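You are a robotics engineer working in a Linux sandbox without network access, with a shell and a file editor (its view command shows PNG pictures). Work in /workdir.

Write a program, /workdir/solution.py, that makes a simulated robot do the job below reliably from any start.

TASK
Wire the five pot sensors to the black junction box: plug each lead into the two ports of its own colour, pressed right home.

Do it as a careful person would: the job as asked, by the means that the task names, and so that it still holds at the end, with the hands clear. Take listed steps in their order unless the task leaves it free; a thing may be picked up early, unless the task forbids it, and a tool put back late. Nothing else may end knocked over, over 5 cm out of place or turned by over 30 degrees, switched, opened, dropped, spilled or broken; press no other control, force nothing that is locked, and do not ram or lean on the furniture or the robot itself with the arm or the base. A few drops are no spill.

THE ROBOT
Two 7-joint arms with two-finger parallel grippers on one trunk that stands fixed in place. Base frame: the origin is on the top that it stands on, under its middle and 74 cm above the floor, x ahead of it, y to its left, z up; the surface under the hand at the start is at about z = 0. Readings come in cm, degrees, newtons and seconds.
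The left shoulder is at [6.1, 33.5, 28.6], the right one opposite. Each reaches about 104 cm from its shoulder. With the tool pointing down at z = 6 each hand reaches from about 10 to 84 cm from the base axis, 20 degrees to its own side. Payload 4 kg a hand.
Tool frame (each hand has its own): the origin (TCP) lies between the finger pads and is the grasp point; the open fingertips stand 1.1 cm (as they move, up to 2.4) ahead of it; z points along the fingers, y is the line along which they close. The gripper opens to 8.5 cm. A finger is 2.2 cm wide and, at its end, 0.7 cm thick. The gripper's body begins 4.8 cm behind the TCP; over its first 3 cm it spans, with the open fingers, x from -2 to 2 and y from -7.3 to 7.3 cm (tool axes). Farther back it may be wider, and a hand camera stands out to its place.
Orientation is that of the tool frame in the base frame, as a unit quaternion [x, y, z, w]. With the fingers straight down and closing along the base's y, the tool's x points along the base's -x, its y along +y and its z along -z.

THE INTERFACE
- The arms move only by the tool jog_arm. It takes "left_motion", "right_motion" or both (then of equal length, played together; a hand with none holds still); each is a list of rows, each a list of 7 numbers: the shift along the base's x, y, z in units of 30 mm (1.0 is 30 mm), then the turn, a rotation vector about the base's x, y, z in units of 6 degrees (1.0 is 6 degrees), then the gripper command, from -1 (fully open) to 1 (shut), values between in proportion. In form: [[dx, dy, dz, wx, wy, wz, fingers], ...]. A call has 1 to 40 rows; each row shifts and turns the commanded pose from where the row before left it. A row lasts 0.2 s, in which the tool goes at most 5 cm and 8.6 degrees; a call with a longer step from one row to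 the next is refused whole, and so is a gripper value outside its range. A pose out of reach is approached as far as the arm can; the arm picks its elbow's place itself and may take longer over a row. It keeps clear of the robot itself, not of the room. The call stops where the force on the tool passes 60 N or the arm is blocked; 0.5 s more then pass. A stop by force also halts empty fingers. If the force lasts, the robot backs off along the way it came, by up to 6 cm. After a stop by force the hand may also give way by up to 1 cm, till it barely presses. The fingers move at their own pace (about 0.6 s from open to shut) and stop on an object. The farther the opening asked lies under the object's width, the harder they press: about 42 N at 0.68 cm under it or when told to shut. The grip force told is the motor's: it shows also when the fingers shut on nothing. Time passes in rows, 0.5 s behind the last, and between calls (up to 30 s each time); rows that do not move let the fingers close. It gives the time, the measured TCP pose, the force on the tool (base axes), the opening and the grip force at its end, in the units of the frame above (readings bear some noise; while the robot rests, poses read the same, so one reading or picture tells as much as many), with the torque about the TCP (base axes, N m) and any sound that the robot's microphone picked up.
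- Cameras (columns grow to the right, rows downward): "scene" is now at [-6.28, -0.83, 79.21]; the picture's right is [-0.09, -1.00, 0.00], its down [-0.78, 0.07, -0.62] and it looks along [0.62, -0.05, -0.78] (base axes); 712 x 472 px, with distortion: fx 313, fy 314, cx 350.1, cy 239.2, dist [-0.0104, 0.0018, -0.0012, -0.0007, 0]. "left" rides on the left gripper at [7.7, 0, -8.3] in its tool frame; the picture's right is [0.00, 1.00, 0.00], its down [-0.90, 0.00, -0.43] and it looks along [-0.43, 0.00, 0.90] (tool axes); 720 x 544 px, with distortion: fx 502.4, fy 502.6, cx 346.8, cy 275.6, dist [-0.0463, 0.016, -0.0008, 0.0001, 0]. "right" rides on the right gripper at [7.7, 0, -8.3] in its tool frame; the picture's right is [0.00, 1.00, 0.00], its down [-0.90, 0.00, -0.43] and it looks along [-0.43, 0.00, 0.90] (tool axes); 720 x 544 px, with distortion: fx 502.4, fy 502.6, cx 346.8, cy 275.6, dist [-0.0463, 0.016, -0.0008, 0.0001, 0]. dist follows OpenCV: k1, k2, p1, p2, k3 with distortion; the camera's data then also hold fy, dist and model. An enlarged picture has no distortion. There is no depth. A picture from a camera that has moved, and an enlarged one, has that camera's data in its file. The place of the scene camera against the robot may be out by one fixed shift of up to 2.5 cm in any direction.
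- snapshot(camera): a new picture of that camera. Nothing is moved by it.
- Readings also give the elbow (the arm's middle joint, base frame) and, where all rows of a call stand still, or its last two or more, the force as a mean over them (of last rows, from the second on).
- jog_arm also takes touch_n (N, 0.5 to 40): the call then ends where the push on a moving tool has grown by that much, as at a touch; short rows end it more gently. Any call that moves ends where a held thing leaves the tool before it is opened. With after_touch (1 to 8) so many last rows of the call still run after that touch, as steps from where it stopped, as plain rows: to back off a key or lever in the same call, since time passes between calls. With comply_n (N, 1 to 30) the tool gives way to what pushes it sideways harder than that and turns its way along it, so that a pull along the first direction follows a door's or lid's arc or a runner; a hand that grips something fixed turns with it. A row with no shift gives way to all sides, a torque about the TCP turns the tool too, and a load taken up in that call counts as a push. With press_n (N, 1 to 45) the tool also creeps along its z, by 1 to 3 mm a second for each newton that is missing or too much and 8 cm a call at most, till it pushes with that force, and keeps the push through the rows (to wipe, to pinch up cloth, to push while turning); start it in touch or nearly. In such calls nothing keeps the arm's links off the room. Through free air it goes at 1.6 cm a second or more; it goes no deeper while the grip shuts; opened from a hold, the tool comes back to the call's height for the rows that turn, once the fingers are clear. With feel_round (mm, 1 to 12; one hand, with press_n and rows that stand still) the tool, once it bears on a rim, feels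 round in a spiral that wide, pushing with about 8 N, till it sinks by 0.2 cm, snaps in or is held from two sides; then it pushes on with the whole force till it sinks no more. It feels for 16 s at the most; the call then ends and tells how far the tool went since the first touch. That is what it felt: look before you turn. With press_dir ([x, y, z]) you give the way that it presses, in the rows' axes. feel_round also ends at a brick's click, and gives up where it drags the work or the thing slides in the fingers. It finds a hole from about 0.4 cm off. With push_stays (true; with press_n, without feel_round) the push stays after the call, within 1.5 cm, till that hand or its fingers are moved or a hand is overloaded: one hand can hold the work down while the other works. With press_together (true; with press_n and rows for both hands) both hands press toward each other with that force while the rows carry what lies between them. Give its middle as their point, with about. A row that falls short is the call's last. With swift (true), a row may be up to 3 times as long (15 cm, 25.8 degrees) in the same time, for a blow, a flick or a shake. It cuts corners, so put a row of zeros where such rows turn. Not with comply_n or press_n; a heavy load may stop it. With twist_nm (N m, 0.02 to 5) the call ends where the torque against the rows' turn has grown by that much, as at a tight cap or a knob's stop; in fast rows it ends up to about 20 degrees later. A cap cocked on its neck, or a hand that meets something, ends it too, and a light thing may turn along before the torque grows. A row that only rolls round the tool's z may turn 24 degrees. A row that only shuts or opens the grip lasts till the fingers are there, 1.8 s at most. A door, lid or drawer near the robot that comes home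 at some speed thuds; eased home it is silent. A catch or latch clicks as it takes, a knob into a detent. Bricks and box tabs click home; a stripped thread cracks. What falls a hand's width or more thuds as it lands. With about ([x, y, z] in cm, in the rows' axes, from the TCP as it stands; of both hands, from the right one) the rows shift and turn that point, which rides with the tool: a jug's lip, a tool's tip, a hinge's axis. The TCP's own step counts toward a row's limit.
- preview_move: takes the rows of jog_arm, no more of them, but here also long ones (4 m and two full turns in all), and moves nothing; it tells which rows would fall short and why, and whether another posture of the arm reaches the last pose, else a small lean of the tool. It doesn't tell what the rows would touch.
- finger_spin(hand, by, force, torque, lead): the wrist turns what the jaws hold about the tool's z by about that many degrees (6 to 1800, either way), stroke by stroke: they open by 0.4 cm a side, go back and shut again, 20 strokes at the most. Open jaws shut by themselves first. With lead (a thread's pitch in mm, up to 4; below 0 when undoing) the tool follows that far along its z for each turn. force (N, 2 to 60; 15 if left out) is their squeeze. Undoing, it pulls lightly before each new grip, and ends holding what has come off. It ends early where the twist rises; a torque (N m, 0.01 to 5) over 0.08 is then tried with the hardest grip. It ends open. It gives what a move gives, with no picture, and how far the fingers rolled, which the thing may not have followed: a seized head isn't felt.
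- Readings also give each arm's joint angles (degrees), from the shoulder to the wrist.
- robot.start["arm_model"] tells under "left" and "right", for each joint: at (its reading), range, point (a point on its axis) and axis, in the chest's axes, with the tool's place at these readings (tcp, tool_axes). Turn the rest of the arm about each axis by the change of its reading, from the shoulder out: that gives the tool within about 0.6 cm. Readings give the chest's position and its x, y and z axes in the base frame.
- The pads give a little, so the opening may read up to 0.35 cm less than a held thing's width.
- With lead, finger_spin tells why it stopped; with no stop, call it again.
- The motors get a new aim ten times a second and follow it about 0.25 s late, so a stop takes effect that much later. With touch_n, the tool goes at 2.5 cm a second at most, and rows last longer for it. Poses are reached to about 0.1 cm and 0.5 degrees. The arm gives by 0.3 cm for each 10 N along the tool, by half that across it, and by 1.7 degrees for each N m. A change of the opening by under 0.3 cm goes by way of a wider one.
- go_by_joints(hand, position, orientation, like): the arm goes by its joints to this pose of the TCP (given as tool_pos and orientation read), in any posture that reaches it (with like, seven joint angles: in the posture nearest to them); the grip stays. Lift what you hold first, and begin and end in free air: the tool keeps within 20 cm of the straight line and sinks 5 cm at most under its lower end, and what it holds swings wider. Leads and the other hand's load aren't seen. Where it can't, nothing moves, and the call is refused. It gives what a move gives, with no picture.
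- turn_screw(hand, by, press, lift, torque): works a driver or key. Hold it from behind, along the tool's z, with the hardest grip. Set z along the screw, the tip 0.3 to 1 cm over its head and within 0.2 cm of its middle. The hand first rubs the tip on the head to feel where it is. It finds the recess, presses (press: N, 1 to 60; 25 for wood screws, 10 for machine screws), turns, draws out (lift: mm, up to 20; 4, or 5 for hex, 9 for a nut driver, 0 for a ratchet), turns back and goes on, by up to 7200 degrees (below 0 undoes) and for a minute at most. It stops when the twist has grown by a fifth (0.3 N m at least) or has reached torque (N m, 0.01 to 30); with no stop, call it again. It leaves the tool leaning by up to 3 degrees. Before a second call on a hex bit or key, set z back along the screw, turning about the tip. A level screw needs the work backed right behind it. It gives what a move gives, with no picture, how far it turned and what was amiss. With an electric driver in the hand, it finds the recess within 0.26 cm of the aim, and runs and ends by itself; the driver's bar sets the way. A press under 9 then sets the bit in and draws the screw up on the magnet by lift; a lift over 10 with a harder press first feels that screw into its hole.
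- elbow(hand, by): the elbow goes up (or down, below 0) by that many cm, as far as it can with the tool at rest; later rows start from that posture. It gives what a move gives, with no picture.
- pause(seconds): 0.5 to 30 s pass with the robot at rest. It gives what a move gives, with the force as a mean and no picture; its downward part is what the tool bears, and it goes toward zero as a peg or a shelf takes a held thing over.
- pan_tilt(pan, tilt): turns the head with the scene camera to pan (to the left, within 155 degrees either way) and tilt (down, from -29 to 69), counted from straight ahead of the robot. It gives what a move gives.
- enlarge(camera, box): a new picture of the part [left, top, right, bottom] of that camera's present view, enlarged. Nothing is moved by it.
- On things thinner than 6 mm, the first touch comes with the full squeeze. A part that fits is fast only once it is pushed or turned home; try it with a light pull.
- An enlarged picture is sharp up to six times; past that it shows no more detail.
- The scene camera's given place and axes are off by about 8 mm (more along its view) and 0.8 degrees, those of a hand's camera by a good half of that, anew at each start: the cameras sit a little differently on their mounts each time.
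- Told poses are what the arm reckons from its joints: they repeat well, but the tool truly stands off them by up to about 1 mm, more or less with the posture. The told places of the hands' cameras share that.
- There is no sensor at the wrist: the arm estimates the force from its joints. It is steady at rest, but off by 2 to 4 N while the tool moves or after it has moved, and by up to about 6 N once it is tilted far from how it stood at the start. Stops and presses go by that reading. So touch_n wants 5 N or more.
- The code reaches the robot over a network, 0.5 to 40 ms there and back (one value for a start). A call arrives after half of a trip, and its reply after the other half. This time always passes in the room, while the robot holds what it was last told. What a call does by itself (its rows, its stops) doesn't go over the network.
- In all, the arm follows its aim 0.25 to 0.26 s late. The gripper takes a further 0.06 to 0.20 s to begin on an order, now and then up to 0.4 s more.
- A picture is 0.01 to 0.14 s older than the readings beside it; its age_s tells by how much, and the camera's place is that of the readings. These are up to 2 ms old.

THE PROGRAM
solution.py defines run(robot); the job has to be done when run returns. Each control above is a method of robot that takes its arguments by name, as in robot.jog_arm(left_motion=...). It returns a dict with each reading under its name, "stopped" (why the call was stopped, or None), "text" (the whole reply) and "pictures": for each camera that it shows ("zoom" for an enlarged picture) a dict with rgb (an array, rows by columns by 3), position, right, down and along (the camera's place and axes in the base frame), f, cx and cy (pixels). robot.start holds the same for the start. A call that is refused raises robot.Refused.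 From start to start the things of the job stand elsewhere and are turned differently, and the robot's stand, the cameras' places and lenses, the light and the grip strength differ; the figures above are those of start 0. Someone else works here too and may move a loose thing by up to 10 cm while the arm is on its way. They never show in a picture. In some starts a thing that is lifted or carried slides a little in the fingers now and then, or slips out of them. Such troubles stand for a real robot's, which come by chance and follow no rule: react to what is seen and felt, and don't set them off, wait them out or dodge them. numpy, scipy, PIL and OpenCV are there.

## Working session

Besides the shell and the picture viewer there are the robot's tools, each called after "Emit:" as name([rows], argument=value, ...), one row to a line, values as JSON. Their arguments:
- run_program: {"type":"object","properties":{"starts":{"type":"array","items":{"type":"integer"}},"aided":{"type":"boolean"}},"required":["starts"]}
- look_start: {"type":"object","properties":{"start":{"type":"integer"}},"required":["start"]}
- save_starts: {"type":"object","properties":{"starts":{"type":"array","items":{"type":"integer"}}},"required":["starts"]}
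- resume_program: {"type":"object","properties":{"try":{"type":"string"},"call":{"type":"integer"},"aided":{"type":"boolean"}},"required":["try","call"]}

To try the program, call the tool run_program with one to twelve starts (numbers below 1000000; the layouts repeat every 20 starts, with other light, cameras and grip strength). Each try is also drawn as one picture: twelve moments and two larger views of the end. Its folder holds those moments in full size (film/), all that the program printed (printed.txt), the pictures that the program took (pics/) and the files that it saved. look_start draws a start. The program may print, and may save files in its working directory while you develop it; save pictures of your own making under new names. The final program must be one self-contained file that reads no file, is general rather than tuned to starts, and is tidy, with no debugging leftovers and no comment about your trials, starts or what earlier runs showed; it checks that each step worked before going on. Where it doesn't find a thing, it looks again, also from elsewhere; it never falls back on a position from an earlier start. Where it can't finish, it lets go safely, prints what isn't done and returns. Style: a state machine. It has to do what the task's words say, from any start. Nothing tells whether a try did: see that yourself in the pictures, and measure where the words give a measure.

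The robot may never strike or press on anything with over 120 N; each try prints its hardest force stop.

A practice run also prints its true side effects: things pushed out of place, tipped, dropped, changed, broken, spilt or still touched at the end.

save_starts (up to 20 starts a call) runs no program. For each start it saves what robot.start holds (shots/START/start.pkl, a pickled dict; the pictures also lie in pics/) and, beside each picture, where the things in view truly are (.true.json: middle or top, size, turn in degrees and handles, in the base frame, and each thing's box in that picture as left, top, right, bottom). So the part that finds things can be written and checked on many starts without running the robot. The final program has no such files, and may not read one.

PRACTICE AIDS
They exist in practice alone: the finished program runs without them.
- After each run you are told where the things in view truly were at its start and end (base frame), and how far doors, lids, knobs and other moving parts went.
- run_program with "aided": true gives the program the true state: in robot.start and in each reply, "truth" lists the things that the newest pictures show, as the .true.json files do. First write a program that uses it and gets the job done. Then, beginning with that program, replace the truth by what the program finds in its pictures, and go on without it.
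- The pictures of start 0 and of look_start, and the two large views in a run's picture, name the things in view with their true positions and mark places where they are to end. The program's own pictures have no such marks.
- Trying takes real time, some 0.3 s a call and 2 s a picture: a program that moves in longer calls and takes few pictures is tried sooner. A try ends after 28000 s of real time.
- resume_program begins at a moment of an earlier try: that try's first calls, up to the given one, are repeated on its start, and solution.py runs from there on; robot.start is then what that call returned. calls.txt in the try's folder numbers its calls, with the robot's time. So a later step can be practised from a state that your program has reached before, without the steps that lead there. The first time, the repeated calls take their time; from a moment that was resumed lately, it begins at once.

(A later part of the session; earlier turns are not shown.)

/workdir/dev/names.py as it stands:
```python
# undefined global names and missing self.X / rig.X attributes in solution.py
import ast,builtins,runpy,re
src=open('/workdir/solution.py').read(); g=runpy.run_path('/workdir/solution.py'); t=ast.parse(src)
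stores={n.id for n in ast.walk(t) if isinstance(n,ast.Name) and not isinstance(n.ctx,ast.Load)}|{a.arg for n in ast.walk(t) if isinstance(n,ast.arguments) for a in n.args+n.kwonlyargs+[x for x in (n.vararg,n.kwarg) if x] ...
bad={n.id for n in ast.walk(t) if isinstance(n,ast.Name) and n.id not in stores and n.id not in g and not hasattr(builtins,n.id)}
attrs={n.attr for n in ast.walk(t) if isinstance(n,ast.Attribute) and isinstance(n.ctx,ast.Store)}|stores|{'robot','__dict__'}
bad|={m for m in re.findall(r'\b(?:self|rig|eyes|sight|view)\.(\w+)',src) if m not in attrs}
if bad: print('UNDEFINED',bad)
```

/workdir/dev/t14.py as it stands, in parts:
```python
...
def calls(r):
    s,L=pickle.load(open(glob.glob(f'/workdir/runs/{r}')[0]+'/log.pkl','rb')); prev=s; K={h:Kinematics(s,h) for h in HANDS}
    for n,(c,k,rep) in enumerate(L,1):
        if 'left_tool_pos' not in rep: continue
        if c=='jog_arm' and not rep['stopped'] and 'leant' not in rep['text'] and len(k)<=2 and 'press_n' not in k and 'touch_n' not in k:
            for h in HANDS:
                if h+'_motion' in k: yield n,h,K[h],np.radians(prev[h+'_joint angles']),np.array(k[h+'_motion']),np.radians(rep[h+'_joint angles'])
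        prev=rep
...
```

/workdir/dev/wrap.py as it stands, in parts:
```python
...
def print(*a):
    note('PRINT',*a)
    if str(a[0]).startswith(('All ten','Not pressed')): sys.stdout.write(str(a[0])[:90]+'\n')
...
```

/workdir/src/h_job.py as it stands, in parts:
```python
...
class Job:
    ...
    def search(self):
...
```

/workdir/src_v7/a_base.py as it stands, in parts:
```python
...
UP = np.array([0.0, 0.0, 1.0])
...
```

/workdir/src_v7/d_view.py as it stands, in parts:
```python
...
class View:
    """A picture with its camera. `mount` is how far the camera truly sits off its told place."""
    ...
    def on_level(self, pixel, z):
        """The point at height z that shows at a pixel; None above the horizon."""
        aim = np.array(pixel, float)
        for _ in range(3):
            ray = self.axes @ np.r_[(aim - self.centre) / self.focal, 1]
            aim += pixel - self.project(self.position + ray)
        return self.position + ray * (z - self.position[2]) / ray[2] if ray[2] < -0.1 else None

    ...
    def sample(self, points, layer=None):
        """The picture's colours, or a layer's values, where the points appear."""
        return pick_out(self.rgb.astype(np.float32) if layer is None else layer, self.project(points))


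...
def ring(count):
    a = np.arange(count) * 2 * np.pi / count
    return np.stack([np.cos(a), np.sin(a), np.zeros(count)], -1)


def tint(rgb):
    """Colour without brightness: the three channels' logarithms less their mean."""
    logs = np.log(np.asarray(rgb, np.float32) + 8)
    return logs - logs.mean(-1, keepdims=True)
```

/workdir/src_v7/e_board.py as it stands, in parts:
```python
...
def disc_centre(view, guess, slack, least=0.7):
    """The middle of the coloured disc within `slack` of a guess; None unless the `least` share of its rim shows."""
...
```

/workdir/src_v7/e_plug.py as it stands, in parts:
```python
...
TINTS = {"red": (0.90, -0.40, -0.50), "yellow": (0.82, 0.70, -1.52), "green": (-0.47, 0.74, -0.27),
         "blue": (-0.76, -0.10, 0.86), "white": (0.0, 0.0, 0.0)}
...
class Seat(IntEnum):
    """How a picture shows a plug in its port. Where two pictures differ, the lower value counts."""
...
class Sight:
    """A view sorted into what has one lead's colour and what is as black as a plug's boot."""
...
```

```bash
cd /workdir && cat dev/mont.py; ls runs/032_start413/pics/*.png | tail -19
```

```text
import sys,cv2,numpy as np
# mont.py out cols width files...
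out,cols,w=sys.argv[1],int(sys.argv[2]),int(sys.argv[3]); ims=[]
for f in sys.argv[4:]:
    im=cv2.imread(f); im=cv2.resize(im,(w,int(im.shape[0]*w/im.shape[1])),interpolation=cv2.INTER_AREA if w<im.shape[1] else cv2.INTER_CUBIC)
    cv2.putText(im,f.split('/')[-1][:-4],(3,14),0,.5,(0,255,255),1); ims.append(im)
h=max(i.shape[0] for i in ims); ims=[np.pad(i,((0,h-i.shape[0]),(0,0),(0,0))) for i in ims]
while len(ims)%cols: ims.append(np.zeros_like(ims[0]))
cv2.imwrite(out,np.vstack([np.hstack(ims[i:i+cols]) for i in range(0,len(ims),cols)]))
runs/032_start413/pics/484_right.png
runs/032_start413/pics/486_zoom.png
runs/032_start413/pics/495_zoom.png
runs/032_start413/pics/502_right.png
runs/032_start413/pics/503_zoom.png
runs/032_start413/pics/504_zoom.png
runs/032_start413/pics/505_zoom.png
runs/032_start413/pics/506_zoom.png
runs/032_start413/pics/507_zoom.png
runs/032_start413/pics/508_zoom.png
runs/032_start413/pics/509_zoom.png
runs/032_start413/pics/510_zoom.png
runs/032_start413/pics/511_zoom.png
runs/032_start413/pics/512_zoom.png
runs/032_start413/pics/515_right.png
runs/032_start413/pics/516_zoom.png
runs/032_start413/pics/517_zoom.png
runs/032_start413/pics/520_left.png
runs/032_start413/pics/521_zoom.png
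```

```bash
cd /workdir && P=runs/032_start413/pics && python3 dev/mont.py /tmp/insp413.png 4 400 $P/502_right.png $P/50[3-9]_zoom.png $P/51[0-2]_zoom.png $P/515_right.png $P/516_zoom.png $P/517_zoom.png $P/520_left.png $P/521_zoom.png
```

```text
(no output)
```

View /tmp/insp413.png

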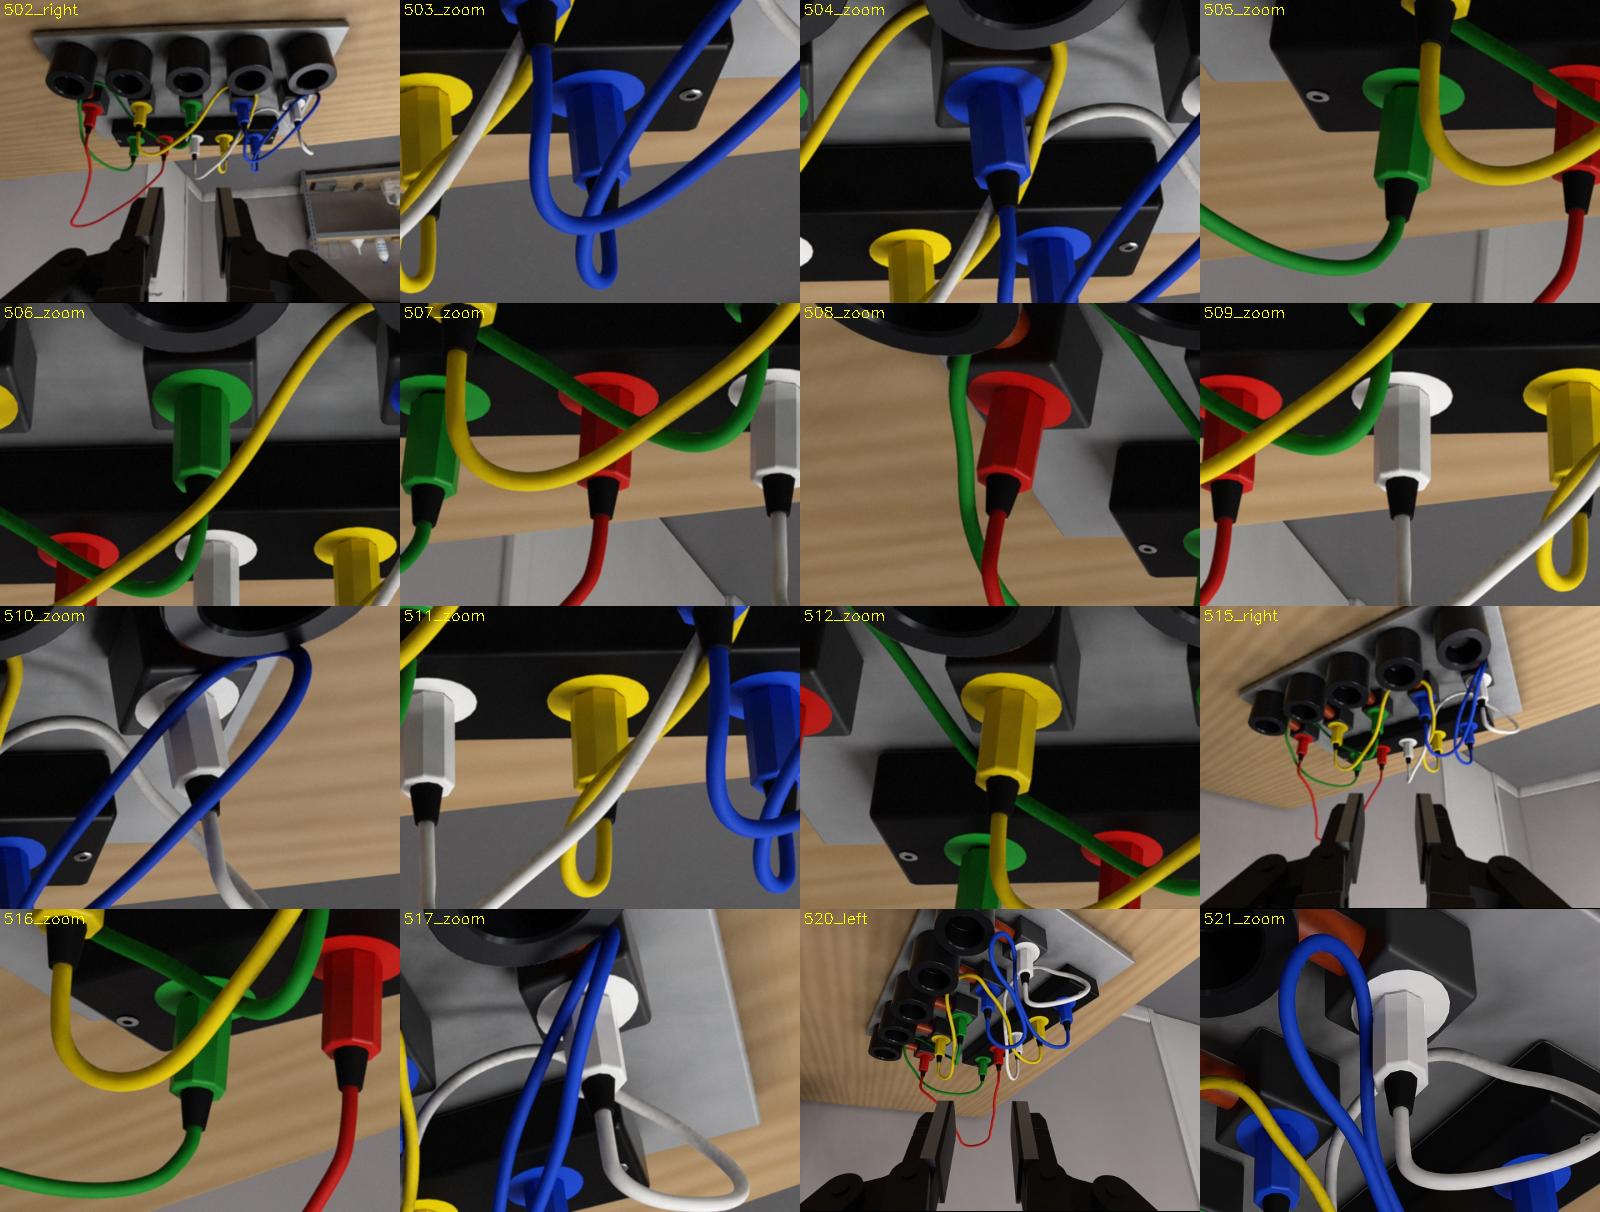

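```bash
cd /workdir && cat dev/insp.py; echo ------; cat dev/footstat.py; echo ------; cat dev/load.py; echo -----; cat runs/032_start413/pics/505_zoom.json; ls runs | tail -50; cat build.sh; cat dev/ed.py
```

```text
import sys; sys.path.insert(0,'/workdir/dev')
from load import *
ims=[]
for r,ns in ((203,(428,429)),(204,(415,416,458)),(206,(407,413)),(207,(421,422))):
    s,L,P=runlog(f'026_start{r}')
    for n in ns: ims.append(label(cv2.resize(P[n][1]['rgb'],(500,380)),f'{r}#{n}'))
tile(ims,3)
------
import sys,re; sys.path.insert(0,'/workdir/dev')
from load import *
rows=[]
for d in sorted(glob.glob('/workdir/runs/02[69]_start*')):
    J,L,at=replay(os.path.basename(d)); lines=open(d+'/dbg.txt').read().split('\n'); state=None
    S=pickle.load(open(d+'/states.pkl','rb'))
    for j,l in enumerate(lines):
        if l.startswith('=='): state=l.split()[2]
        m=re.match(r"-- plug_lag\['(\w+)', '(\w+)', '(\w+)'\] -> (\S+)",l)
        if m:
            n=int(lines[j-1].split()[0][1:]); v=at(n)
            blob=[b for k,_,b in S if k<n][-1]; J.rig.board=Board(*pickle.loads(blob)['rig']['board'][1:])
            eye,hand,col=m.groups()[:3]; s=J.eyes.sight(v,col); port=disc_centre(s.view,J.port(hand,col),0.6,least=0.45)
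            if port is None: continue
            az=bearing(s.view.position-port); e=90-angle_between(s.view.position-port,UP)
            radii=np.arange(-0.1,1.2,0.02); pts=port+radii[:,None,None]*np.array([heading(az+a) for a in range(-30,31,10)])
            c=s.view.project(port).astype(int); k=int(1.6*s.view.scale(port)); crop=np.pad(v.rgb,((k,k),(k,k),(0,0)))[c[1]:c[1]+2*k,c[0]:c[0]+2*k]
            rows.append(dict(run=d[-3:],n=n,state=state,col=col,hand=hand,e=e,lag=m[4],br=s.view.sample(pts,s.rgb).max(-1),co=s.view.sample(pts,s.coloured),crop=cv2.resize(crop,(150,150),interpolation=cv2.INTER_AREA)))
pickle.dump(rows,open('/tmp/foot.pkl','wb'))
------
import glob,pickle,json,sys,time
for _f in sorted(glob.glob('/workdir/src/*.py')): exec(compile(open(_f).read(),_f,'exec'))
np.set_printoptions(precision=2, suppress=True, linewidth=170)
def shot(i):
    return pickle.load(open(f'/workdir/shots/{i}/start.pkl','rb')), json.load(open(f'/workdir/shots/{i}/pics/000_scene.true.json'))['things']
def named(T,n): return [t for t in T if t['name']==n]
def tile(ims,cols,path='/workdir/view/a.png',w=None):
    if w: ims=[cv2.resize(i,(w,int(i.shape[0]*w/i.shape[1])),interpolation=cv2.INTER_AREA) for i in ims]
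    h=max(i.shape[0] for i in ims); W=max(i.shape[1] for i in ims); ims=[np.pad(i,((0,h-i.shape[0]),(0,W-i.shape[1]),(0,0))) for i in ims]
    while len(ims)%cols: ims.append(np.zeros_like(ims[0]))
    cv2.imwrite(path,np.vstack([np.hstack(ims[i:i+cols]) for i in range(0,len(ims),cols)])[:,:,::-1])
def runlog(d):
    """-> start, [(n,control,args,reply)], {n:(camera,picture)}"""
    s,L=pickle.load(open(glob.glob(f'/workdir/runs/{d}')[0]+'/log.pkl','rb')); P={}
    for n,(c,k,r) in enumerate(L,1):
        for p in r.get('pictures',{}).values():
            if 'png' in p: p['rgb']=cv2.imdecode(np.frombuffer(p['png'],np.uint8),1)[:,:,::-1].copy(); P[n]=(k.get('camera'),p)
    return s,[(n,)+x for n,x in enumerate(L,1)],P
def label(im,t):
    im=np.ascontiguousarray(im); cv2.putText(im,str(t),(4,22),0,.8,(255,255,0),2); return im
import os
def replay(d):
    """Job with calibration of that run; at(n) sets readings to those after call n and returns its view"""
    s,L,P=runlog(d)
    class R: start=s; Refused=KeyError
    J=Job(R); f=glob.glob(f'/workdir/runs/{d}')[0]+'/cal.pkl'
    if not os.path.exists(f):
        V=[View(P[n][1],P[n][0],np.zeros(6)) for n in sorted(P) if P[n][0]!='scene' and L[n-1][1]=='snapshot']
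        V=[v for v in V if v.camera=='left'][:3]+[v for v in V if v.camera=='right'][:3]
        b,t=J.eyes.calibrate(V); names=J.eyes.name_ports(t)
        pickle.dump(dict(mounts=J.eyes.mounts,white=J.eyes.white,board=(*b.origin[:2],b.yaw),wall=-70,names=names,stands={}),open(f,'wb'))
    c=pickle.load(open(f,'rb')); J.eyes.mounts=c['mounts']; J.eyes.white=c['white']; J.rig.board=Board(*c['board']); J.rig.walls=c.get('walls') or dict(right=c['wall'],left=c['wall']+125.5); J.names=c['names']; J.stands=c['stands']
    def at(n):
        J.rig.reading=([s]+[r for m,_,_,r in L[:n] if 'left_tool_pos' in r])[-1]
        if n in P: return View(P[n][1],P[n][0],J.eyes.mounts[P[n][0]])
    return J,L,at
def true_plugs(L,n,col): return [t for t in L[n-1][3].get('truth',[]) if t['name']==col+' plug']
def draw(view,plug,im=None,c=(255,0,255)):
    im=np.ascontiguousarray(view.rgb.copy()) if im is None else im
    for p in view.project(np.vstack([outline(plug,view.position)[0],plug.tip])): cv2.circle(im,tuple(int(round(v*8)) for v in p),10,c,-1,cv2.LINE_AA,3)
    return im
-----
{"position": [24.8, 8.51, 24.22], "right": [0.2662, 0.9639, -0.0008], "down": [0.4175, -0.1146, 0.9014], "along": [0.8688, -0.2403, -0.433], "f": 2917.6, "cx": 979.9, "cy": 296.7, "age_s": 0.048}027_start225
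027_start228
027_start231
027_start236
027_start237
027_start238
027_start239
028_start223
029_start240
029_start242
029_start243
029_start248
029_start251
029_start256
029_start257
029_start258
029_start259
029_start279
030_start260
030_start261
030_start262
030_start263
030_start264
030_start265
030_start266
030_start269
030_start283
030_start299
030_start303
030_start323
031_start280
031_start281
031_start282
031_start285
031_start286
031_start343
031_start363
031_start383
032_start408
032_start409
032_start410
032_start411
032_start412
032_start413
032_start414
032_start415
032_start416
032_start417
032_start418
032_start419
#!/bin/bash
cd /workdir
if [ "$1" = final ]; then cat src/*.py > solution.py; else cat src/*.py dev/dbg.py dev/wrap.py > solution.py; [ -n "$1" ] && sed -i "s/^LIMIT=None/LIMIT=$1/" solution.py; fi
mkdir -p /tmp/smoke; cd /tmp/smoke; python -c "import runpy;runpy.run_path('/workdir/solution.py')['run']" && python /workdir/dev/names.py
def sub(f,a,b,n=1):
    f='/workdir/'+f; s=open(f).read(); assert s.count(a)>=1,(f,a); open(f,'w').write(s.replace(a,b) if n==0 else s.replace(a,b,n))
def between(f,a,b,new):
    f='/workdir/'+f; s=open(f).read(); i=s.index(a); j=s.index(b,i); open(f,'w').write(s[:i]+new+s[j:])
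H='src/h_job.py'
```

```bash
cd /workdir && cat > dev/inspf.py <<'EOF'
# offline seat verdicts on the zooms after the last let_go of any run (needs only pics/ and calls.txt)
import sys,re; sys.path.insert(0,'/workdir/dev')
from load import *
def pic(f):
    p=json.load(open(f[:-4]+'.json')); p={k:(np.array(v) if isinstance(v,list) else v) for k,v in p.items()}
    p['rgb']=cv2.imread(f)[:,:,::-1].copy(); return p
def inspections(d):
    fs=sorted(glob.glob(d+'/pics/*.png'),key=lambda f:int(os.path.basename(f).split('_')[0]))
    kinds=''.join('z' if 'zoom' in f else 's' for f in fs)
    m=re.search('sz{8,}',kinds)
    return fs[m.start():] if m else []
def judge(f,white):
    v=View(pic(f),'right',np.zeros(6)); best=None
    for z in (3.9,):
        g=v.on_level(v.size/2,z+2)-2*UP
        c=disc_centre(v,g,0.6,least=0.45)
    hue=np.median(tint(v.sample((g if c is None else c)+ring(24))),axis=0)
    col=min(TINTS,key=lambda k:np.linalg.norm(hue-white-0.8*np.array(TINTS[k])))
    return v,g,c,col,hue
def rows(d):
    fs=inspections(d); J=[(f,)+judge(f,0) for f in fs if 'zoom' in f]
    w=[h for f,v,g,c,col,h in J if col=='white' and c is not None]
    white=np.median(w,axis=0).astype(np.float32) if w else np.zeros(3,np.float32)
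    view=0; out=[]; J={j[0]:j for j in J}
    for f in fs:
        if 'zoom' not in f: view+=1; continue
        _,v,g,c,col,h=J[f]
        out.append(dict(run=os.path.basename(d),n=os.path.basename(f)[:3],view=view,v=v,g=g,c=c,col=col,white=white))
    return out
if __name__=='__main__':
    for d in sorted(sum((glob.glob('/workdir/runs/'+a) for a in sys.argv[1:]),[])):
        s=''; last=0
        for r in rows(d):
            seat,lag=(Seat.HIDDEN,0) if r['c'] is None else Sight(r['v'],r['col'],r['white']).seat(r['c'])
            if r['view']!=last: s+=' |'; last=r['view']
            s+=' '+('.' if seat==Seat.HOME and last==1 else f"{r['n']}{r['col'][0]}:{seat.name}"+(f'{lag:.2f}' if lag else ''))
        print(d[-12:],s)
EOF
python3 dev/inspf.py '032_*'
```

```text
032_start408  | . . 488g:HIDDEN . 490r:HIDDEN . . 493w:HIDDEN . . | 499g:HOME 500r:HOME 501w:HOME
032_start409  | 048w:HIDDEN 061w:HIDDEN 063w:HIDDEN 066w:HIDDEN 085w:HIDDEN 088w:HIDDEN 092w:HIDDEN 095w:HIDDEN 097w:HIDDEN | 109w:HIDDEN 120g:HOME | 132w:HIDDEN 143g:HOME | 153w:HIDDEN 166w:HIDDEN 168w:HIDDEN 170w:HIDDEN 189w:HIDDEN 191w:HIDDEN 193w:HIDDEN | 202w:HIDDEN 212r:HOME | 223w:HIDDEN 232r:HOME | 241w:HIDDEN 253w:HIDDEN 256w:HIDDEN 258w:HIDDEN 276w:HIDDEN 278w:HIDDEN 282w:HIDDEN 284w:HIDDEN 288w:HIDDEN 290w:HIDDEN 293w:HIDDEN | 301w:HIDDEN 311w:HIDDEN | 321w:HIDDEN 330w:HOME | 339w:HIDDEN 351w:HIDDEN 353w:HIDDEN 355w:HIDDEN 371w:HIDDEN 373w:HIDDEN 375w:HIDDEN | 385w:HIDDEN 395y:HOME | 405w:HIDDEN 414y:HOME | 423w:HIDDEN 434w:HIDDEN 436w:HIDDEN 438w:HIDDEN 454w:HIDDEN 456w:HIDDEN 458w:HIDDEN | 469w:HIDDEN 478b:HOME | 488w:HIDDEN 497b:HOME | 504b:HOME 505b:HOME 506g:HOME 507g:HOME 508r:HOME 509r:HOME 510w:HOME 511w:HOME 512y:HOME 513y:HOME
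032_start410  | 047w:HIDDEN 060w:HIDDEN 062w:HIDDEN 065w:HIDDEN 084w:HIDDEN 086w:HIDDEN 091w:HIDDEN 093w:HIDDEN 095w:HIDDEN | 107w:HIDDEN 118g:HOME | 129w:HIDDEN 140g:HOME | 149w:HIDDEN 162w:HIDDEN 164w:HIDDEN 166w:HIDDEN 185w:HIDDEN 187w:HIDDEN 189w:HIDDEN | 198w:HIDDEN 208r:HIDDEN | 219w:HIDDEN 228r:HOME | 237w:HIDDEN 249w:HIDDEN 251w:HIDDEN 254w:HIDDEN 272w:HIDDEN 274w:HIDDEN 276w:HIDDEN | 284w:HIDDEN 294w:HOME | 306w:HIDDEN 315w:HOME | 324w:HIDDEN | 332w:HIDDEN | 343w:HIDDEN | 350w:HIDDEN | 372w:HIDDEN 382w:HIDDEN 384w:HIDDEN 386w:HIDDEN 402w:HIDDEN 404w:HIDDEN 406w:HIDDEN | 416w:HIDDEN 426y:HOME | 436w:HIDDEN 445y:HOME | 468w:HIDDEN | 479w:HIDDEN 490w:HIDDEN 492w:HIDDEN 494w:HIDDEN 510w:HIDDEN 512w:HIDDEN 514w:HIDDEN | 524w:HIDDEN 535b:HOME | 544w:HIDDEN 554b:HOME | 561b:HOME 562b:HIDDEN 563g:HOME 564g:HOME 565r:HOME 566r:HOME 567w:HOME 568w:HOME 569y:PROUD0.66 570y:HOME | 574b:HOME 575y:HOME
032_start411  | 048w:HIDDEN 061w:HIDDEN 063w:HIDDEN 066w:HIDDEN 085w:HIDDEN 088w:HIDDEN 092w:HIDDEN 095w:HIDDEN 099w:HIDDEN 101w:HIDDEN 104w:HIDDEN | 116w:HIDDEN 127g:HOME | 139w:HIDDEN 149g:HOME | 159w:HIDDEN 172w:HIDDEN 174w:HIDDEN 176w:HIDDEN 195w:HIDDEN 197w:HIDDEN 199w:HIDDEN | 208w:HIDDEN 218r:HOME | 229w:HIDDEN 239r:HOME | 248w:HIDDEN 260w:HIDDEN 262w:HIDDEN 264w:HIDDEN 282w:HIDDEN 284w:HIDDEN 288w:HIDDEN 290w:HIDDEN 292w:HIDDEN | 301w:HIDDEN 311w:HOME | 321w:HIDDEN 330w:HOME | 339w:HIDDEN 351w:HIDDEN 353w:HIDDEN 355w:HIDDEN 371w:HIDDEN 373w:HIDDEN 375w:HIDDEN | 385w:HIDDEN 395y:HOME | 405w:HIDDEN 414y:HOME | 423w:HIDDEN 434w:HIDDEN 436w:HIDDEN 438w:HIDDEN 454w:HIDDEN 456w:HIDDEN 460w:HIDDEN 462w:HIDDEN 464w:HIDDEN | 475w:HIDDEN 484b:HOME | 494w:HIDDEN 503b:HOME | 511b:HOME 512b:HOME 513g:HOME 514g:HOME 515r:HOME 516r:HOME 517w:HIDDEN 518w:HOME 519y:HOME 520y:HOME | 524w:HIDDEN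 | 528w:HOME
032_start412  | 048w:HIDDEN 061w:HIDDEN 063w:HIDDEN 066w:HIDDEN 085w:HIDDEN 088w:HIDDEN 092w:HIDDEN 095w:HIDDEN 097w:HIDDEN | 109w:HIDDEN 120g:HOME | 132w:HIDDEN 142g:HOME | 153r:HIDDEN 166w:HIDDEN 168w:HIDDEN 170w:HIDDEN 189w:HIDDEN 191r:HIDDEN 195w:HIDDEN 197r:HIDDEN 199w:HIDDEN | 208w:HIDDEN 220r:HIDDEN | 231w:HIDDEN 241r:HOME | 250w:HIDDEN 262w:HIDDEN 264w:HIDDEN 266w:HIDDEN 284w:HIDDEN 286w:HIDDEN 291w:HIDDEN 293r:HIDDEN 295w:HIDDEN | 303w:HIDDEN 313w:HOME | 323w:HIDDEN 333w:HOME | 341w:HIDDEN 353w:HIDDEN 355r:HIDDEN 357r:HIDDEN 373w:HIDDEN 375w:HIDDEN 377w:HIDDEN | 388w:HIDDEN 397y:HOME | 407w:HIDDEN 416y:HOME | 425w:HIDDEN 436w:HIDDEN 438w:HIDDEN 440w:HIDDEN 456w:HIDDEN 458w:HIDDEN 462w:HIDDEN 464w:HIDDEN 468w:HIDDEN 471w:HIDDEN 473w:HIDDEN | 482w:HIDDEN 491b:HOME | 501w:HIDDEN 510b:HOME | 518b:HIDDEN 519b:HOME 520g:HOME 521g:HIDDEN 522r:HIDDEN 523r:HOME 524w:HOME 525w:HOME 526y:HOME 527y:HOME | 531b:HOME 532r:HOME
032_start413  | 047w:HIDDEN 061w:HIDDEN 063w:HIDDEN 066w:HIDDEN 085w:HIDDEN 088w:HIDDEN 092w:HIDDEN 095w:HIDDEN 097w:HIDDEN | 109w:HIDDEN 120g:HOME | 132w:HIDDEN 142g:HOME | 153w:HIDDEN 166w:HIDDEN 168w:HIDDEN 170w:HIDDEN 189w:HIDDEN 191w:HIDDEN 193w:HIDDEN | 202w:HIDDEN 212r:HOME | 223w:HIDDEN 232r:HOME | 245w:HIDDEN 257w:HIDDEN 259w:HIDDEN 261w:HIDDEN 278w:HIDDEN 280w:HIDDEN 285w:HIDDEN 287w:HIDDEN 289w:HIDDEN | 297w:HIDDEN 307w:HOME | 317w:HIDDEN 329w:HOME | 338w:HIDDEN 349w:HIDDEN 351w:HIDDEN 353w:HIDDEN 369w:HIDDEN 371w:HIDDEN 373w:HIDDEN | 384w:HIDDEN 393y:HOME | 403w:HIDDEN 412y:HOME | 421w:HIDDEN 433w:HIDDEN 435w:HIDDEN 437w:HIDDEN 452w:HIDDEN 454w:HIDDEN 456w:HIDDEN | 467w:HIDDEN 476b:HOME | 486w:HIDDEN 495b:HOME | 503b:HOME 504b:HOME 505g:PROUD0.12 506g:HOME 507r:HOME 508r:HOME 509w:HOME 510w:HIDDEN 511y:HOME 512y:HOME | 516g:HIDDEN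 517w:HIDDEN | 521w:HOME
032_start414  | . . 505g:HIDDEN . . . . 510w:HIDDEN . . | 516g:HOME 517w:HOME
032_start415  | 047w:HIDDEN 060w:HIDDEN 062w:HIDDEN 065w:HIDDEN 084w:HIDDEN 087w:HIDDEN 091w:HIDDEN 094w:HIDDEN 096w:HIDDEN | 108w:HIDDEN 119g:HOME | 131w:HIDDEN 141g:HOME | 151w:HIDDEN 164w:HIDDEN 166w:HIDDEN 168w:HIDDEN 187w:HIDDEN 189w:HIDDEN 191w:HIDDEN | 200w:HIDDEN 210r:HOME | 221w:HIDDEN 231r:HOME | 240w:HIDDEN | 250w:HIDDEN 262w:HIDDEN 264w:HIDDEN 266w:HIDDEN 283w:HIDDEN 286w:HIDDEN 290w:HIDDEN 292w:HIDDEN 294w:HIDDEN | 302w:HIDDEN 312w:HOME | 322w:HIDDEN 332w:HOME | 340w:HIDDEN 352w:HIDDEN 354w:HIDDEN 356w:HIDDEN 372w:HIDDEN 374w:HIDDEN 378w:HIDDEN 380w:HIDDEN 382w:HIDDEN | 392w:HIDDEN 401y:HOME | 411w:HIDDEN 420y:HOME | 429w:HIDDEN 440w:HIDDEN 442w:HIDDEN 444w:HIDDEN 460w:HIDDEN 462w:HIDDEN 464w:HIDDEN | 475w:HIDDEN 484b:HOME | 494w:HIDDEN 503b:HOME | 510b:HOME 511b:HOME 512g:HOME 513g:HOME 514r:HOME 515r:HOME 516w:HOME 517w:HOME 518y:HOME 519y:HOME
032_start416  | 049w:HIDDEN 062w:HIDDEN 064w:HIDDEN 067w:HIDDEN 086w:HIDDEN 089w:HIDDEN 093w:HIDDEN 096w:HIDDEN 098w:HIDDEN | 110w:HIDDEN 121g:HOME | 133w:HIDDEN 143g:HOME | 153w:HIDDEN 166w:HIDDEN 168w:HIDDEN 170w:HIDDEN 189w:HIDDEN 191w:HIDDEN 193w:HIDDEN | 202w:HIDDEN 212r:HIDDEN | 223w:HIDDEN 232r:HOME | 241w:HIDDEN 254w:HIDDEN 256w:HIDDEN 258w:HIDDEN 276w:HIDDEN 278w:HIDDEN 280w:HIDDEN | 289w:HIDDEN 298w:HOME | 308w:HIDDEN 318w:HOME | 327w:HIDDEN 338w:HIDDEN 340w:HIDDEN 342w:HIDDEN 358w:HIDDEN 360w:HIDDEN 362w:HIDDEN | 373w:HIDDEN 383y:HOME | 392w:HIDDEN 402y:HOME | 411w:HIDDEN 422w:HIDDEN 424w:HIDDEN 426w:HIDDEN 442w:HIDDEN 444w:HIDDEN 446w:HIDDEN | 456w:HIDDEN 466b:HOME | 475w:HIDDEN 485b:HOME | 492b:HOME 493b:HOME 494g:HOME 495g:HOME 496r:HOME 497r:HOME 498w:HOME 499w:HIDDEN 500y:HOME 501y:HOME | 505w:HOME
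032_start417  | 049w:HIDDEN 062w:HIDDEN 064w:HIDDEN 067w:HIDDEN 086w:HIDDEN 089w:HIDDEN 093w:HIDDEN 095w:HIDDEN 098w:HIDDEN | 110w:HIDDEN 121g:HIDDEN | 132w:HIDDEN 143g:HOME | 153w:HIDDEN 166w:HIDDEN 168w:HIDDEN 170w:HIDDEN 189w:HIDDEN 191w:HIDDEN 193w:HIDDEN | 202w:HIDDEN 212r:HIDDEN | 223w:HIDDEN 233r:HOME | 242w:HIDDEN 254w:HIDDEN 256w:HIDDEN 258w:HIDDEN 276w:HIDDEN 278w:HIDDEN 283w:HIDDEN 285w:HIDDEN 287w:HIDDEN | 295w:HIDDEN 305w:HIDDEN | 315w:HIDDEN 325w:HOME | 333w:HIDDEN 345w:HIDDEN 347w:HIDDEN 349w:HIDDEN 365w:HIDDEN 367w:HIDDEN 369w:HIDDEN | 378w:HIDDEN 388y:HIDDEN | 398w:HIDDEN 407y:HOME | 416w:HIDDEN 427w:HIDDEN 429w:HIDDEN 431w:HIDDEN 447w:HIDDEN 449w:HIDDEN 451w:HIDDEN | 462w:HIDDEN 471b:HIDDEN | 481w:HIDDEN 490b:HOME | 497b:HOME 498b:HOME 499g:HOME 500g:HOME 501r:HOME 502r:HOME 503w:HOME 504w:HIDDEN 505y:HOME 506y:HOME | 510w:HOME
032_start418  | . . . . . . . . . .
032_start419  | 234w:HIDDEN 246w:HIDDEN 248w:HIDDEN 250w:HIDDEN 254w:HIDDEN 256w:HIDDEN 258w:HIDDEN 262w:HIDDEN 264w:HIDDEN 266w:HIDDEN 271w:HIDDEN 273w:HIDDEN 275w:HIDDEN 280w:HIDDEN 282w:HIDDEN 288w:HIDDEN 290w:HIDDEN 295w:HIDDEN 297w:HIDDEN 303w:HIDDEN 305w:HIDDEN 318w:HIDDEN 320w:HIDDEN 322w:HIDDEN 340w:HIDDEN 342w:HIDDEN 346w:HIDDEN 348w:HIDDEN 350w:HIDDEN | 359w:HIDDEN 368w:HIDDEN | 378w:HIDDEN 387w:HOME | 396w:HIDDEN 408w:HIDDEN 410w:HIDDEN 412w:HIDDEN 427w:HIDDEN 429w:HIDDEN 431w:HIDDEN | 442w:HIDDEN 451y:HOME | 461w:HIDDEN 470y:HOME | 479w:HIDDEN 490w:HIDDEN 492w:HIDDEN 494w:HIDDEN 510w:HIDDEN 512w:HIDDEN 514w:HIDDEN | 523w:HIDDEN 533b:HOME | 542w:HIDDEN 552b:HOME | 559b:HOME 560b:HOME 561g:HOME 562g:HIDDEN 563r:HOME 564r:HOME 565w:HOME 566w:HIDDEN 567y:HOME 568y:HOME | 572g:HOME 573w:HOME
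```

```bash
cd /workdir && python3 - <<'EOF'
s=open('dev/inspf.py').read()
s=s.replace("""    m=re.search('sz{8,}',kinds)
    return fs[m.start():] if m else []""","""    ns=[int(os.path.basename(f).split('_')[0]) for f in fs]
    for m in re.finditer('sz{8,}',kinds):
        if ns[m.start()+8]-ns[m.start()]==8: return fs[m.start():]
    return []""")
s=s.replace("+(f'{lag:.2f}' if lag else ''))","+(f'{lag:.2f}' if lag else ''))")
open('dev/inspf.py','w').write(s)
EOF
python3 dev/inspf.py '030_*' '031_*' '032_*'; ls runs/031_start363
```

```text
030_start260  | . . 462y:HIDDEN . . . . . 468y:HIDDEN . | 473g:HOME 474r:HOME 475y:HOME | 479w:HIDDEN 480r:HIDDEN | 486g:HOME 496g:PROUD | 506g:PROUD0.22 516g:HOME | 526r:HOME 536r:HOME | 542b:HOME 543b:HOME 544g:HOME 545g:HOME 546r:HOME 547r:PROUD0.26 548w:HOME 549w:HOME 550y:HOME 551y:HOME | 555r:PROUD0.20 | 560r:HIDDEN | 566r:PROUD0.26 576r:HOME | 582b:HOME 583b:HOME 584g:HOME 585g:HOME 586r:HOME 587r:PROUD0.24 588w:HOME 589w:HOME 590y:HOME 591y:HOME
030_start261  | 473w:HIDDEN . . . 477r:HIDDEN . . . . . | 487b:HOME 488r:HOME 489w:HOME | 493r:HIDDEN 494w:HOME | 500w:HIDDEN 510r:HIDDEN | 520w:HOME 530w:PROUD0.46 | 543w:PROUD0.54 | 551w:HOME 569w:HIDDEN 571w:HIDDEN 576w:HIDDEN 578w:HIDDEN 580w:HIDDEN 586w:HIDDEN 588w:HIDDEN 593w:HIDDEN 595w:HIDDEN 600w:HIDDEN 602w:HIDDEN 604w:HIDDEN 618w:HIDDEN 620w:HIDDEN 625w:HIDDEN 627w:HIDDEN 632w:HIDDEN 634w:HIDDEN 639w:HIDDEN 642w:HIDDEN 648w:HIDDEN 650w:HIDDEN | 668w:HIDDEN 679w:HIDDEN 681w:HIDDEN 686w:HIDDEN 688w:HIDDEN 693w:HIDDEN 695w:HIDDEN 700w:HIDDEN 702w:HIDDEN 708w:HIDDEN 710w:HIDDEN 712w:HIDDEN 728w:HIDDEN 730w:HIDDEN 734w:HIDDEN 736w:HIDDEN 740w:HIDDEN 742w:HIDDEN 744w:HIDDEN
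030_start262  | 461b:HIDDEN . . . . . . . . . | 475b:HOME 476w:HOME 477y:HOME | 482w:HOME 483y:HOME | 489w:HOME 499w:HOME | 509w:PROUD0.10 519w:HOME | 529y:HOME 539y:HOME | 545b:HIDDEN 546b:HOME 547g:HOME 548g:HOME 549r:HOME 550r:HOME 551w:HIDDEN 552w:HOME 553w:HIDDEN 554y:HOME | 558y:PROUD | 562y:PROUD | 569y:PROUD0.40 | 577y:HOME 595w:HIDDEN 597w:HIDDEN 602w:HIDDEN 604w:HIDDEN 606w:HIDDEN | 614w:HIDDEN 623y:HOME | 630r:HIDDEN 638y:HOME | 644b:HOME 645b:HOME 646g:HOME 647g:HOME 648r:HOME 649r:HOME 650w:HOME 651w:HOME 652y:HOME 653y:HOME
030_start263  | . . . . . . . . . .
030_start264  | . . 476g:HIDDEN . . . . . . . | 487g:HOME 488g:HOME 489y:HOME | 494g:HOME 495y:HOME | 501g:HOME 511g:HOME | 520y:HOME 530y:HOME | 537b:HOME 538b:HOME 539g:HIDDEN 540g:HOME 541r:HOME 542r:HOME 543w:HOME 544w:HIDDEN 545y:HOME 546y:HOME | 551g:HOME 552w:HOME
030_start265  | . . . . . . . . . . | 478b:HOME 479b:HOME | 483b:HOME 484b:HOME | 490b:HOME 500b:HOME | 510b:HOME 520b:HOME | 533b:HOME 534b:PROUD0.42 535g:HOME 536g:HOME 537r:HOME 538r:HOME 539w:HOME 540w:HOME 541y:HOME 542y:HOME | 546b:PROUD0.10 547b:PROUD0.38 | 551b:HOME 552b:PROUD0.18 | 558b:PROUD0.40 569b:HOME | 585b:PROUD0.30 586b:HOME 587g:HOME 588g:HOME 589r:HOME 590r:HOME 591w:HOME 592w:HOME 593y:HOME 594y:HOME | 599b:PROUD0.30 | 603b:PROUD0.20 | 608b:PROUD0.06 618b:HOME
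030_start266  | . 512b:PROUD0.34 . . . . 517w:PROUD0.14 518w:PROUD0.42 . . | 525b:PROUD0.30 526g:HIDDEN 527w:PROUD0.12 528w:PROUD0.38 | 532b:PROUD0.24 533w:HOME 534w:HOME 535w:PROUD0.40 | 540g:HOME 550g:PROUD0.16 | 566g:PROUD 576g:PROUD | 592w:PROUD0.18 602w:HOME | 611w:PROUD0.32 | 619w:HOME 637w:HIDDEN 639w:HIDDEN 644w:HIDDEN 646w:HIDDEN 648w:HIDDEN | 658w:HIDDEN 669w:HIDDEN | 676w:HIDDEN 684w:HOME | 691b:PROUD 702w:HIDDEN | 718b:HIDDEN 719b:HOME 720g:PROUD0.16 721g:HOME 722r:HOME 723r:HOME 724w:HOME 725w:HOME 726y:HOME 727y:HOME
030_start269  | . . . . . . . . . . | 495g:HIDDEN 496y:HOME | 501r:HIDDEN 502y:HOME | 508r:HOME | 520r:HOME 537w:HIDDEN 539w:HIDDEN 545w:HIDDEN 547w:HIDDEN 549w:HIDDEN | 557w:HIDDEN 565r:HOME 574r:HOME | 582w:HIDDEN 591r:HOME | 600y:PROUD0.38 610y:HOME | 617b:HOME 618b:HOME 619g:HOME 620g:HIDDEN 621r:HOME 622r:HOME 623w:HOME 624w:HOME 625y:HOME 626y:HOME | 630b:HOME 631w:HOME
030_start283  | . . 466g:HIDDEN . . . . . . . | 477g:HOME
030_start299  | . . 460g:HIDDEN . . . . 465w:HIDDEN . . | 471g:HOME 472w:HOME 473y:HIDDEN 474y:HOME | 478y:HOME 479y:HOME | 485y:HOME 494y:HOME | 504y:HOME 514y:HOME | 520b:HOME 521b:HOME 522g:HIDDEN 523g:HOME 524r:HOME 525r:HOME 526w:HOME 527w:HIDDEN 528y:HOME 529y:HOME | 534g:HOME 535w:HOME
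030_start303  | . . 469g:HIDDEN . . . . . . . | 480g:HOME
030_start323  | . . 480g:HIDDEN . . . . 485w:PROUD0.32 . . | 491b:HOME 492g:HOME 493w:PROUD0.30 | 498b:HOME 499w:HIDDEN | 505w:PROUD0.42 515w:HOME | 532b:OUT | 543b:PROUD0.48 561w:HIDDEN 563w:HIDDEN 567w:HIDDEN 569w:HIDDEN 573w:HIDDEN 575w:HIDDEN 579w:HIDDEN 581w:HIDDEN 587w:HIDDEN 589w:HIDDEN 591w:HIDDEN 596w:HIDDEN 598w:HIDDEN 600w:HIDDEN 605w:HIDDEN 607w:HIDDEN 609w:HIDDEN | 619w:HIDDEN 627b:HOME | 634w:HIDDEN 643b:HOME | 648b:HIDDEN 649b:HOME 650g:HOME 651g:HOME 652r:HOME 653r:HOME 654g:HIDDEN 655w:HOME 656y:HOME 657y:HOME | 661b:HOME 662w:OUT | 666w:OUT | 672w:OUT | 681w:HOME 698w:HIDDEN 700w:HIDDEN 702w:HIDDEN | 710w:HIDDEN 719w:HOME | 726w:HIDDEN 734w:HOME | 740b:HOME 741b:HOME 742g:HOME 743g:HOME 744r:HOME 745r:HOME 746w:HIDDEN 747w:HOME 748y:HOME 749y:HOME | 754w:HOME
031_start280  | 493b:HIDDEN . 495g:HIDDEN 496g:HIDDEN . . . 500w:HIDDEN 501y:HIDDEN . | 507b:HOME 508g:HIDDEN 509g:HOME 510r:HOME 511w:HOME 512y:HOME | 516g:HOME 517r:HOME | 523r:HOME 533r:HOME | 541b:HIDDEN 542b:HOME 543g:HIDDEN 544g:HIDDEN 545r:HOME 546r:HOME 547w:HOME 548w:HIDDEN 549y:HIDDEN 550y:HOME | 554g:HIDDEN 555g:HOME 556w:HOME 557y:HOME | 561g:HOME
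031_start281  | . 504b:HIDDEN . 506g:HIDDEN 507r:HIDDEN . 509w:HIDDEN 510w:HIDDEN . . | 517b:HOME 518g:HIDDEN 519r:HOME 520w:HOME 521w:HOME | 525g:HIDDEN 526w:HOME | 532b:HIDDEN 542w:HIDDEN | 550b:HOME 551b:HIDDEN 552y:HIDDEN 553g:HIDDEN 554r:HIDDEN 555r:HOME 556w:HIDDEN 557w:HIDDEN 558y:HOME 559y:HOME | 563b:HOME 564g:HIDDEN 565r:HOME 566w:HOME 567w:HOME | 571g:HIDDEN
031_start282  | 489b:HIDDEN . . . . . 495g:HIDDEN . . . | 502y:HIDDEN | 507y:HOME | 513y:HOME 523y:HOME | 533b:HOME 534b:HOME 535g:HOME 536g:HOME 537r:HOME 538r:HOME 539g:HIDDEN 540w:HIDDEN 541y:HOME 542y:HOME | 546w:HOME
031_start285  | 489b:HIDDEN . 491g:HIDDEN . . . . . . . | 503b:HOME 504g:HIDDEN | 508b:HOME 509g:HOME | 515b:HOME 525b:HOME | 533b:HOME 534b:HOME 535g:HIDDEN 536g:HOME 537r:HOME 538r:HOME 539w:HOME 540w:HOME 541y:HOME 542y:HOME | 546g:HIDDEN | 550g:HOME
031_start286  | 487b:HIDDEN . . . 491r:HIDDEN . . . . . | 500b:HOME 501g:HIDDEN 502r:HOME | 507g:HOME | 513g:HOME 523g:HOME | 533b:HIDDEN 534b:HOME 535g:HOME 536g:HOME 537r:HIDDEN 538r:HOME 539w:HOME 540w:HOME 541y:HOME 542y:HOME | 546b:HOME 547r:HOME
031_start343  | 509b:HIDDEN . 511g:HIDDEN . . . . . . . | 522b:HOME 523g:HIDDEN | 527g:HOME
031_start363  | . . 521g:HIDDEN . . . . 526w:PROUD0.26 . . | 532g:HOME 533w:PROUD0.28 | 537w:PROUD | 543w:PROUD0.36 554w:HOME | 561b:HOME 562b:HOME 563g:HOME 564g:HOME 565r:HOME 566r:HOME 567w:HOME 568w:HOME 569y:HOME 570y:HOME
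031_start383  | . . 505g:HIDDEN . . . . . . . | 516g:HOME
032_start408  | . . 488g:HIDDEN . 490r:HIDDEN . . 493w:HIDDEN . . | 499g:HOME 500r:HOME 501w:HOME
032_start409  | . . . . . . . . . .
032_start410  | . 562b:HIDDEN . . . . . . 569y:PROUD0.66 . | 574b:HOME 575y:HOME
032_start411  | . . . . . . 517w:HIDDEN . . . | 524w:HIDDEN | 528w:HOME
032_start412  | 518b:HIDDEN . . 521g:HIDDEN 522r:HIDDEN . . . . . | 531b:HOME 532r:HOME
032_start413  | . . 505g:PROUD0.12 . . . . 510w:HIDDEN . . | 516g:HIDDEN 517w:HIDDEN | 521w:HOME
032_start414  | . . 505g:HIDDEN . . . . 510w:HIDDEN . . | 516g:HOME 517w:HOME
032_start415  | . . . . . . . . . .
032_start416  | . . . . . . . 499w:HIDDEN . . | 505w:HOME
032_start417  | . . . . . . . 504w:HIDDEN . . | 510w:HOME
032_start418  | . . . . . . . . . .
032_start419  | . . . 562g:HIDDEN . . . 566w:HIDDEN . . | 572g:HOME 573w:HOME
cal.pkl
calls.txt
dbg.txt
film
film.png
log.pkl
pics
printed.txt
solution.py
states.pkl
```

```bash
cd /workdir && grep -h -m6 -B1 -- "-- seat" runs/031_start363/dbg.txt | cut -c1-220; cat dev/seat3.py | head -40; cat dev/zs.py
```

```text
#96 enlarge 2.6s
-- seat['left', 'green', 'left'] -> [0, 0.00] TRUTH [34.5, -17.6, 18.5]t36 [58.3, -4.9, 5.1]t0
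--
#114 enlarge 1.6s
-- seat['right', 'green', 'right'] -> [0, 0.00] TRUTH [50.9, 5.5, 5.3]t0 [58.3, -4.9, 5.1]t0
--
#181 enlarge 1.5s
-- seat['left', 'red', 'left'] -> [0, 0.00] TRUTH [35.0, -13.1, 18.4]t38 [59.0, -0.3, 5.1]t1
--
#199 enlarge 1.4s
-- seat['right', 'red', 'right'] -> [0, 0.00] TRUTH [49.1, -7.2, 5.3]t0 [59.0, -0.3, 5.1]t1
--
#273 enlarge 1.8s
-- seat['left', 'white', 'left'] -> [0, 0.00] TRUTH [35.6, -8.4, 18.4]t38 [59.7, 4.3, 5.1]t1
--
#291 enlarge 1.7s
-- seat['right', 'white', 'right'] -> [0, 0.00] TRUTH [52.8, 18.2, 5.3]t1 [59.7, 4.3, 5.1]t1
import sys,re; sys.path.insert(0,'/workdir/dev')
from load import *
from multiprocessing import Pool
def one(d):
    out=[]
    J,L,at=replay(os.path.basename(d)); lines=open(d+'/dbg.txt').read().split('\n'); state=None
    S=pickle.load(open(d+'/states.pkl','rb')); s0,LL=pickle.load(open(d+'/log.pkl','rb'))
    for j,l in enumerate(lines):
        if l.startswith('=='): state=l.split()[2]
        m=re.match(r"-- seat\['(\w+)', '(\w+)', '(\w+)'\] -> \[(\d), (\S+)\]",l); m2=re.match(r"-- plug_lag\['(\w+)', '(\w+)', '(\w+)'\] -> (\S+)",l)
        m3=re.match(r"-- line_up\['(\w+)'\]",l)
        if m or m2:
            n=int(lines[j-1].split()[0][1:]); v=at(n)
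            blob=[b for k,_,b in S if k<n][-1]; J.rig.board=Board(*pickle.loads(blob)['rig']['board'][1:])
            if m: eye,col,hand=m.groups()[:3]
            else: eye,hand,col=m2.groups()[:3]
            P=J.port(hand,col); J.eyes.close_up=lambda *a:v; s,lag=J.seat(eye,col,hand)
            if 'truth' in LL[n-1][2]:
                T=[p for p in LL[n-1][2]['truth'] if p['name']==col+' plug' and np.linalg.norm(np.array(p['centre'])-P-1.3*UP)<1.3]
                h=str(abs(round(float(T[0]['centre'][2]-P[2]-1.3),1))) if T else 'none'
            else: h='?inf' if m2[4]=='inf' else '?'
            out.append((h,s.name,d[-3:],n,col))
        if m3 and '030' in d:
            n=int(lines[j-1].split()[0][1:]); v=at(n); hand=m3[1]
            st=pickle.loads([b for k,_,b in S if k<n][-1]); J.rig.board=Board(*st['rig']['board'][1:]); col=st['job']['colour']
            J.eyes.close_up=lambda *a:v; out.append(('hover',J.seat(hand,col,hand)[0].name,d[-3:],n,col))
    return out
R=sum(Pool(2).map(one,sorted(glob.glob('/workdir/runs/030_start*')+glob.glob('/workdir/runs/02[679]_start*'))),[])
print(sorted(Counter(r[:2] for r in R).items()))
print([r for r in R if (r[0] in('0.0','0.1','?') and r[1] in('PROUD','OUT')) or r[0] in('none','?inf') or (r[0] in('0.2','0.3','0.4') and r[1]!='PROUD')])
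import sys,pickle,glob,numpy as np
for d in sorted(glob.glob(f'/workdir/runs/{sys.argv[1]}*')):
    s,L=pickle.load(open(d+'/log.pkl','rb')); seen={}; out=[]
    bar=[p for p in s['truth'] if p['name']=='sensor bar'][0]; a=np.radians(bar['yaw']-90)
    for n,(c,k,r) in enumerate(L,1):
        if r.get('truth') and r.get('pictures'):
            for p in r['truth']:
                if p['name'].endswith('plug') and 5<p['centre'][2]<5.8:
                    u=(np.array(p['centre'][:2])-bar['centre'][:2])@[np.cos(a),np.sin(a)]
                    if not(abs(u+1.87)<.7 or abs(u-7.04)<.7): continue
                    key=p['name'][0]+('B' if u>3 else 'S'); v=(round(p['centre'][2]-(5.1 if u>3 else 5.3),1),p.get('tilt'))
                    if (v[0]>.15 or v[1]>5) and seen.get(key)!=v: out.append(f"{key}#{n}:{v[0]}/{v[1]}")
                    seen[key]=v
    print(d[-3:],' '.join(out)[:200],'| end tilts',[v[1] for v in seen.values()])
```

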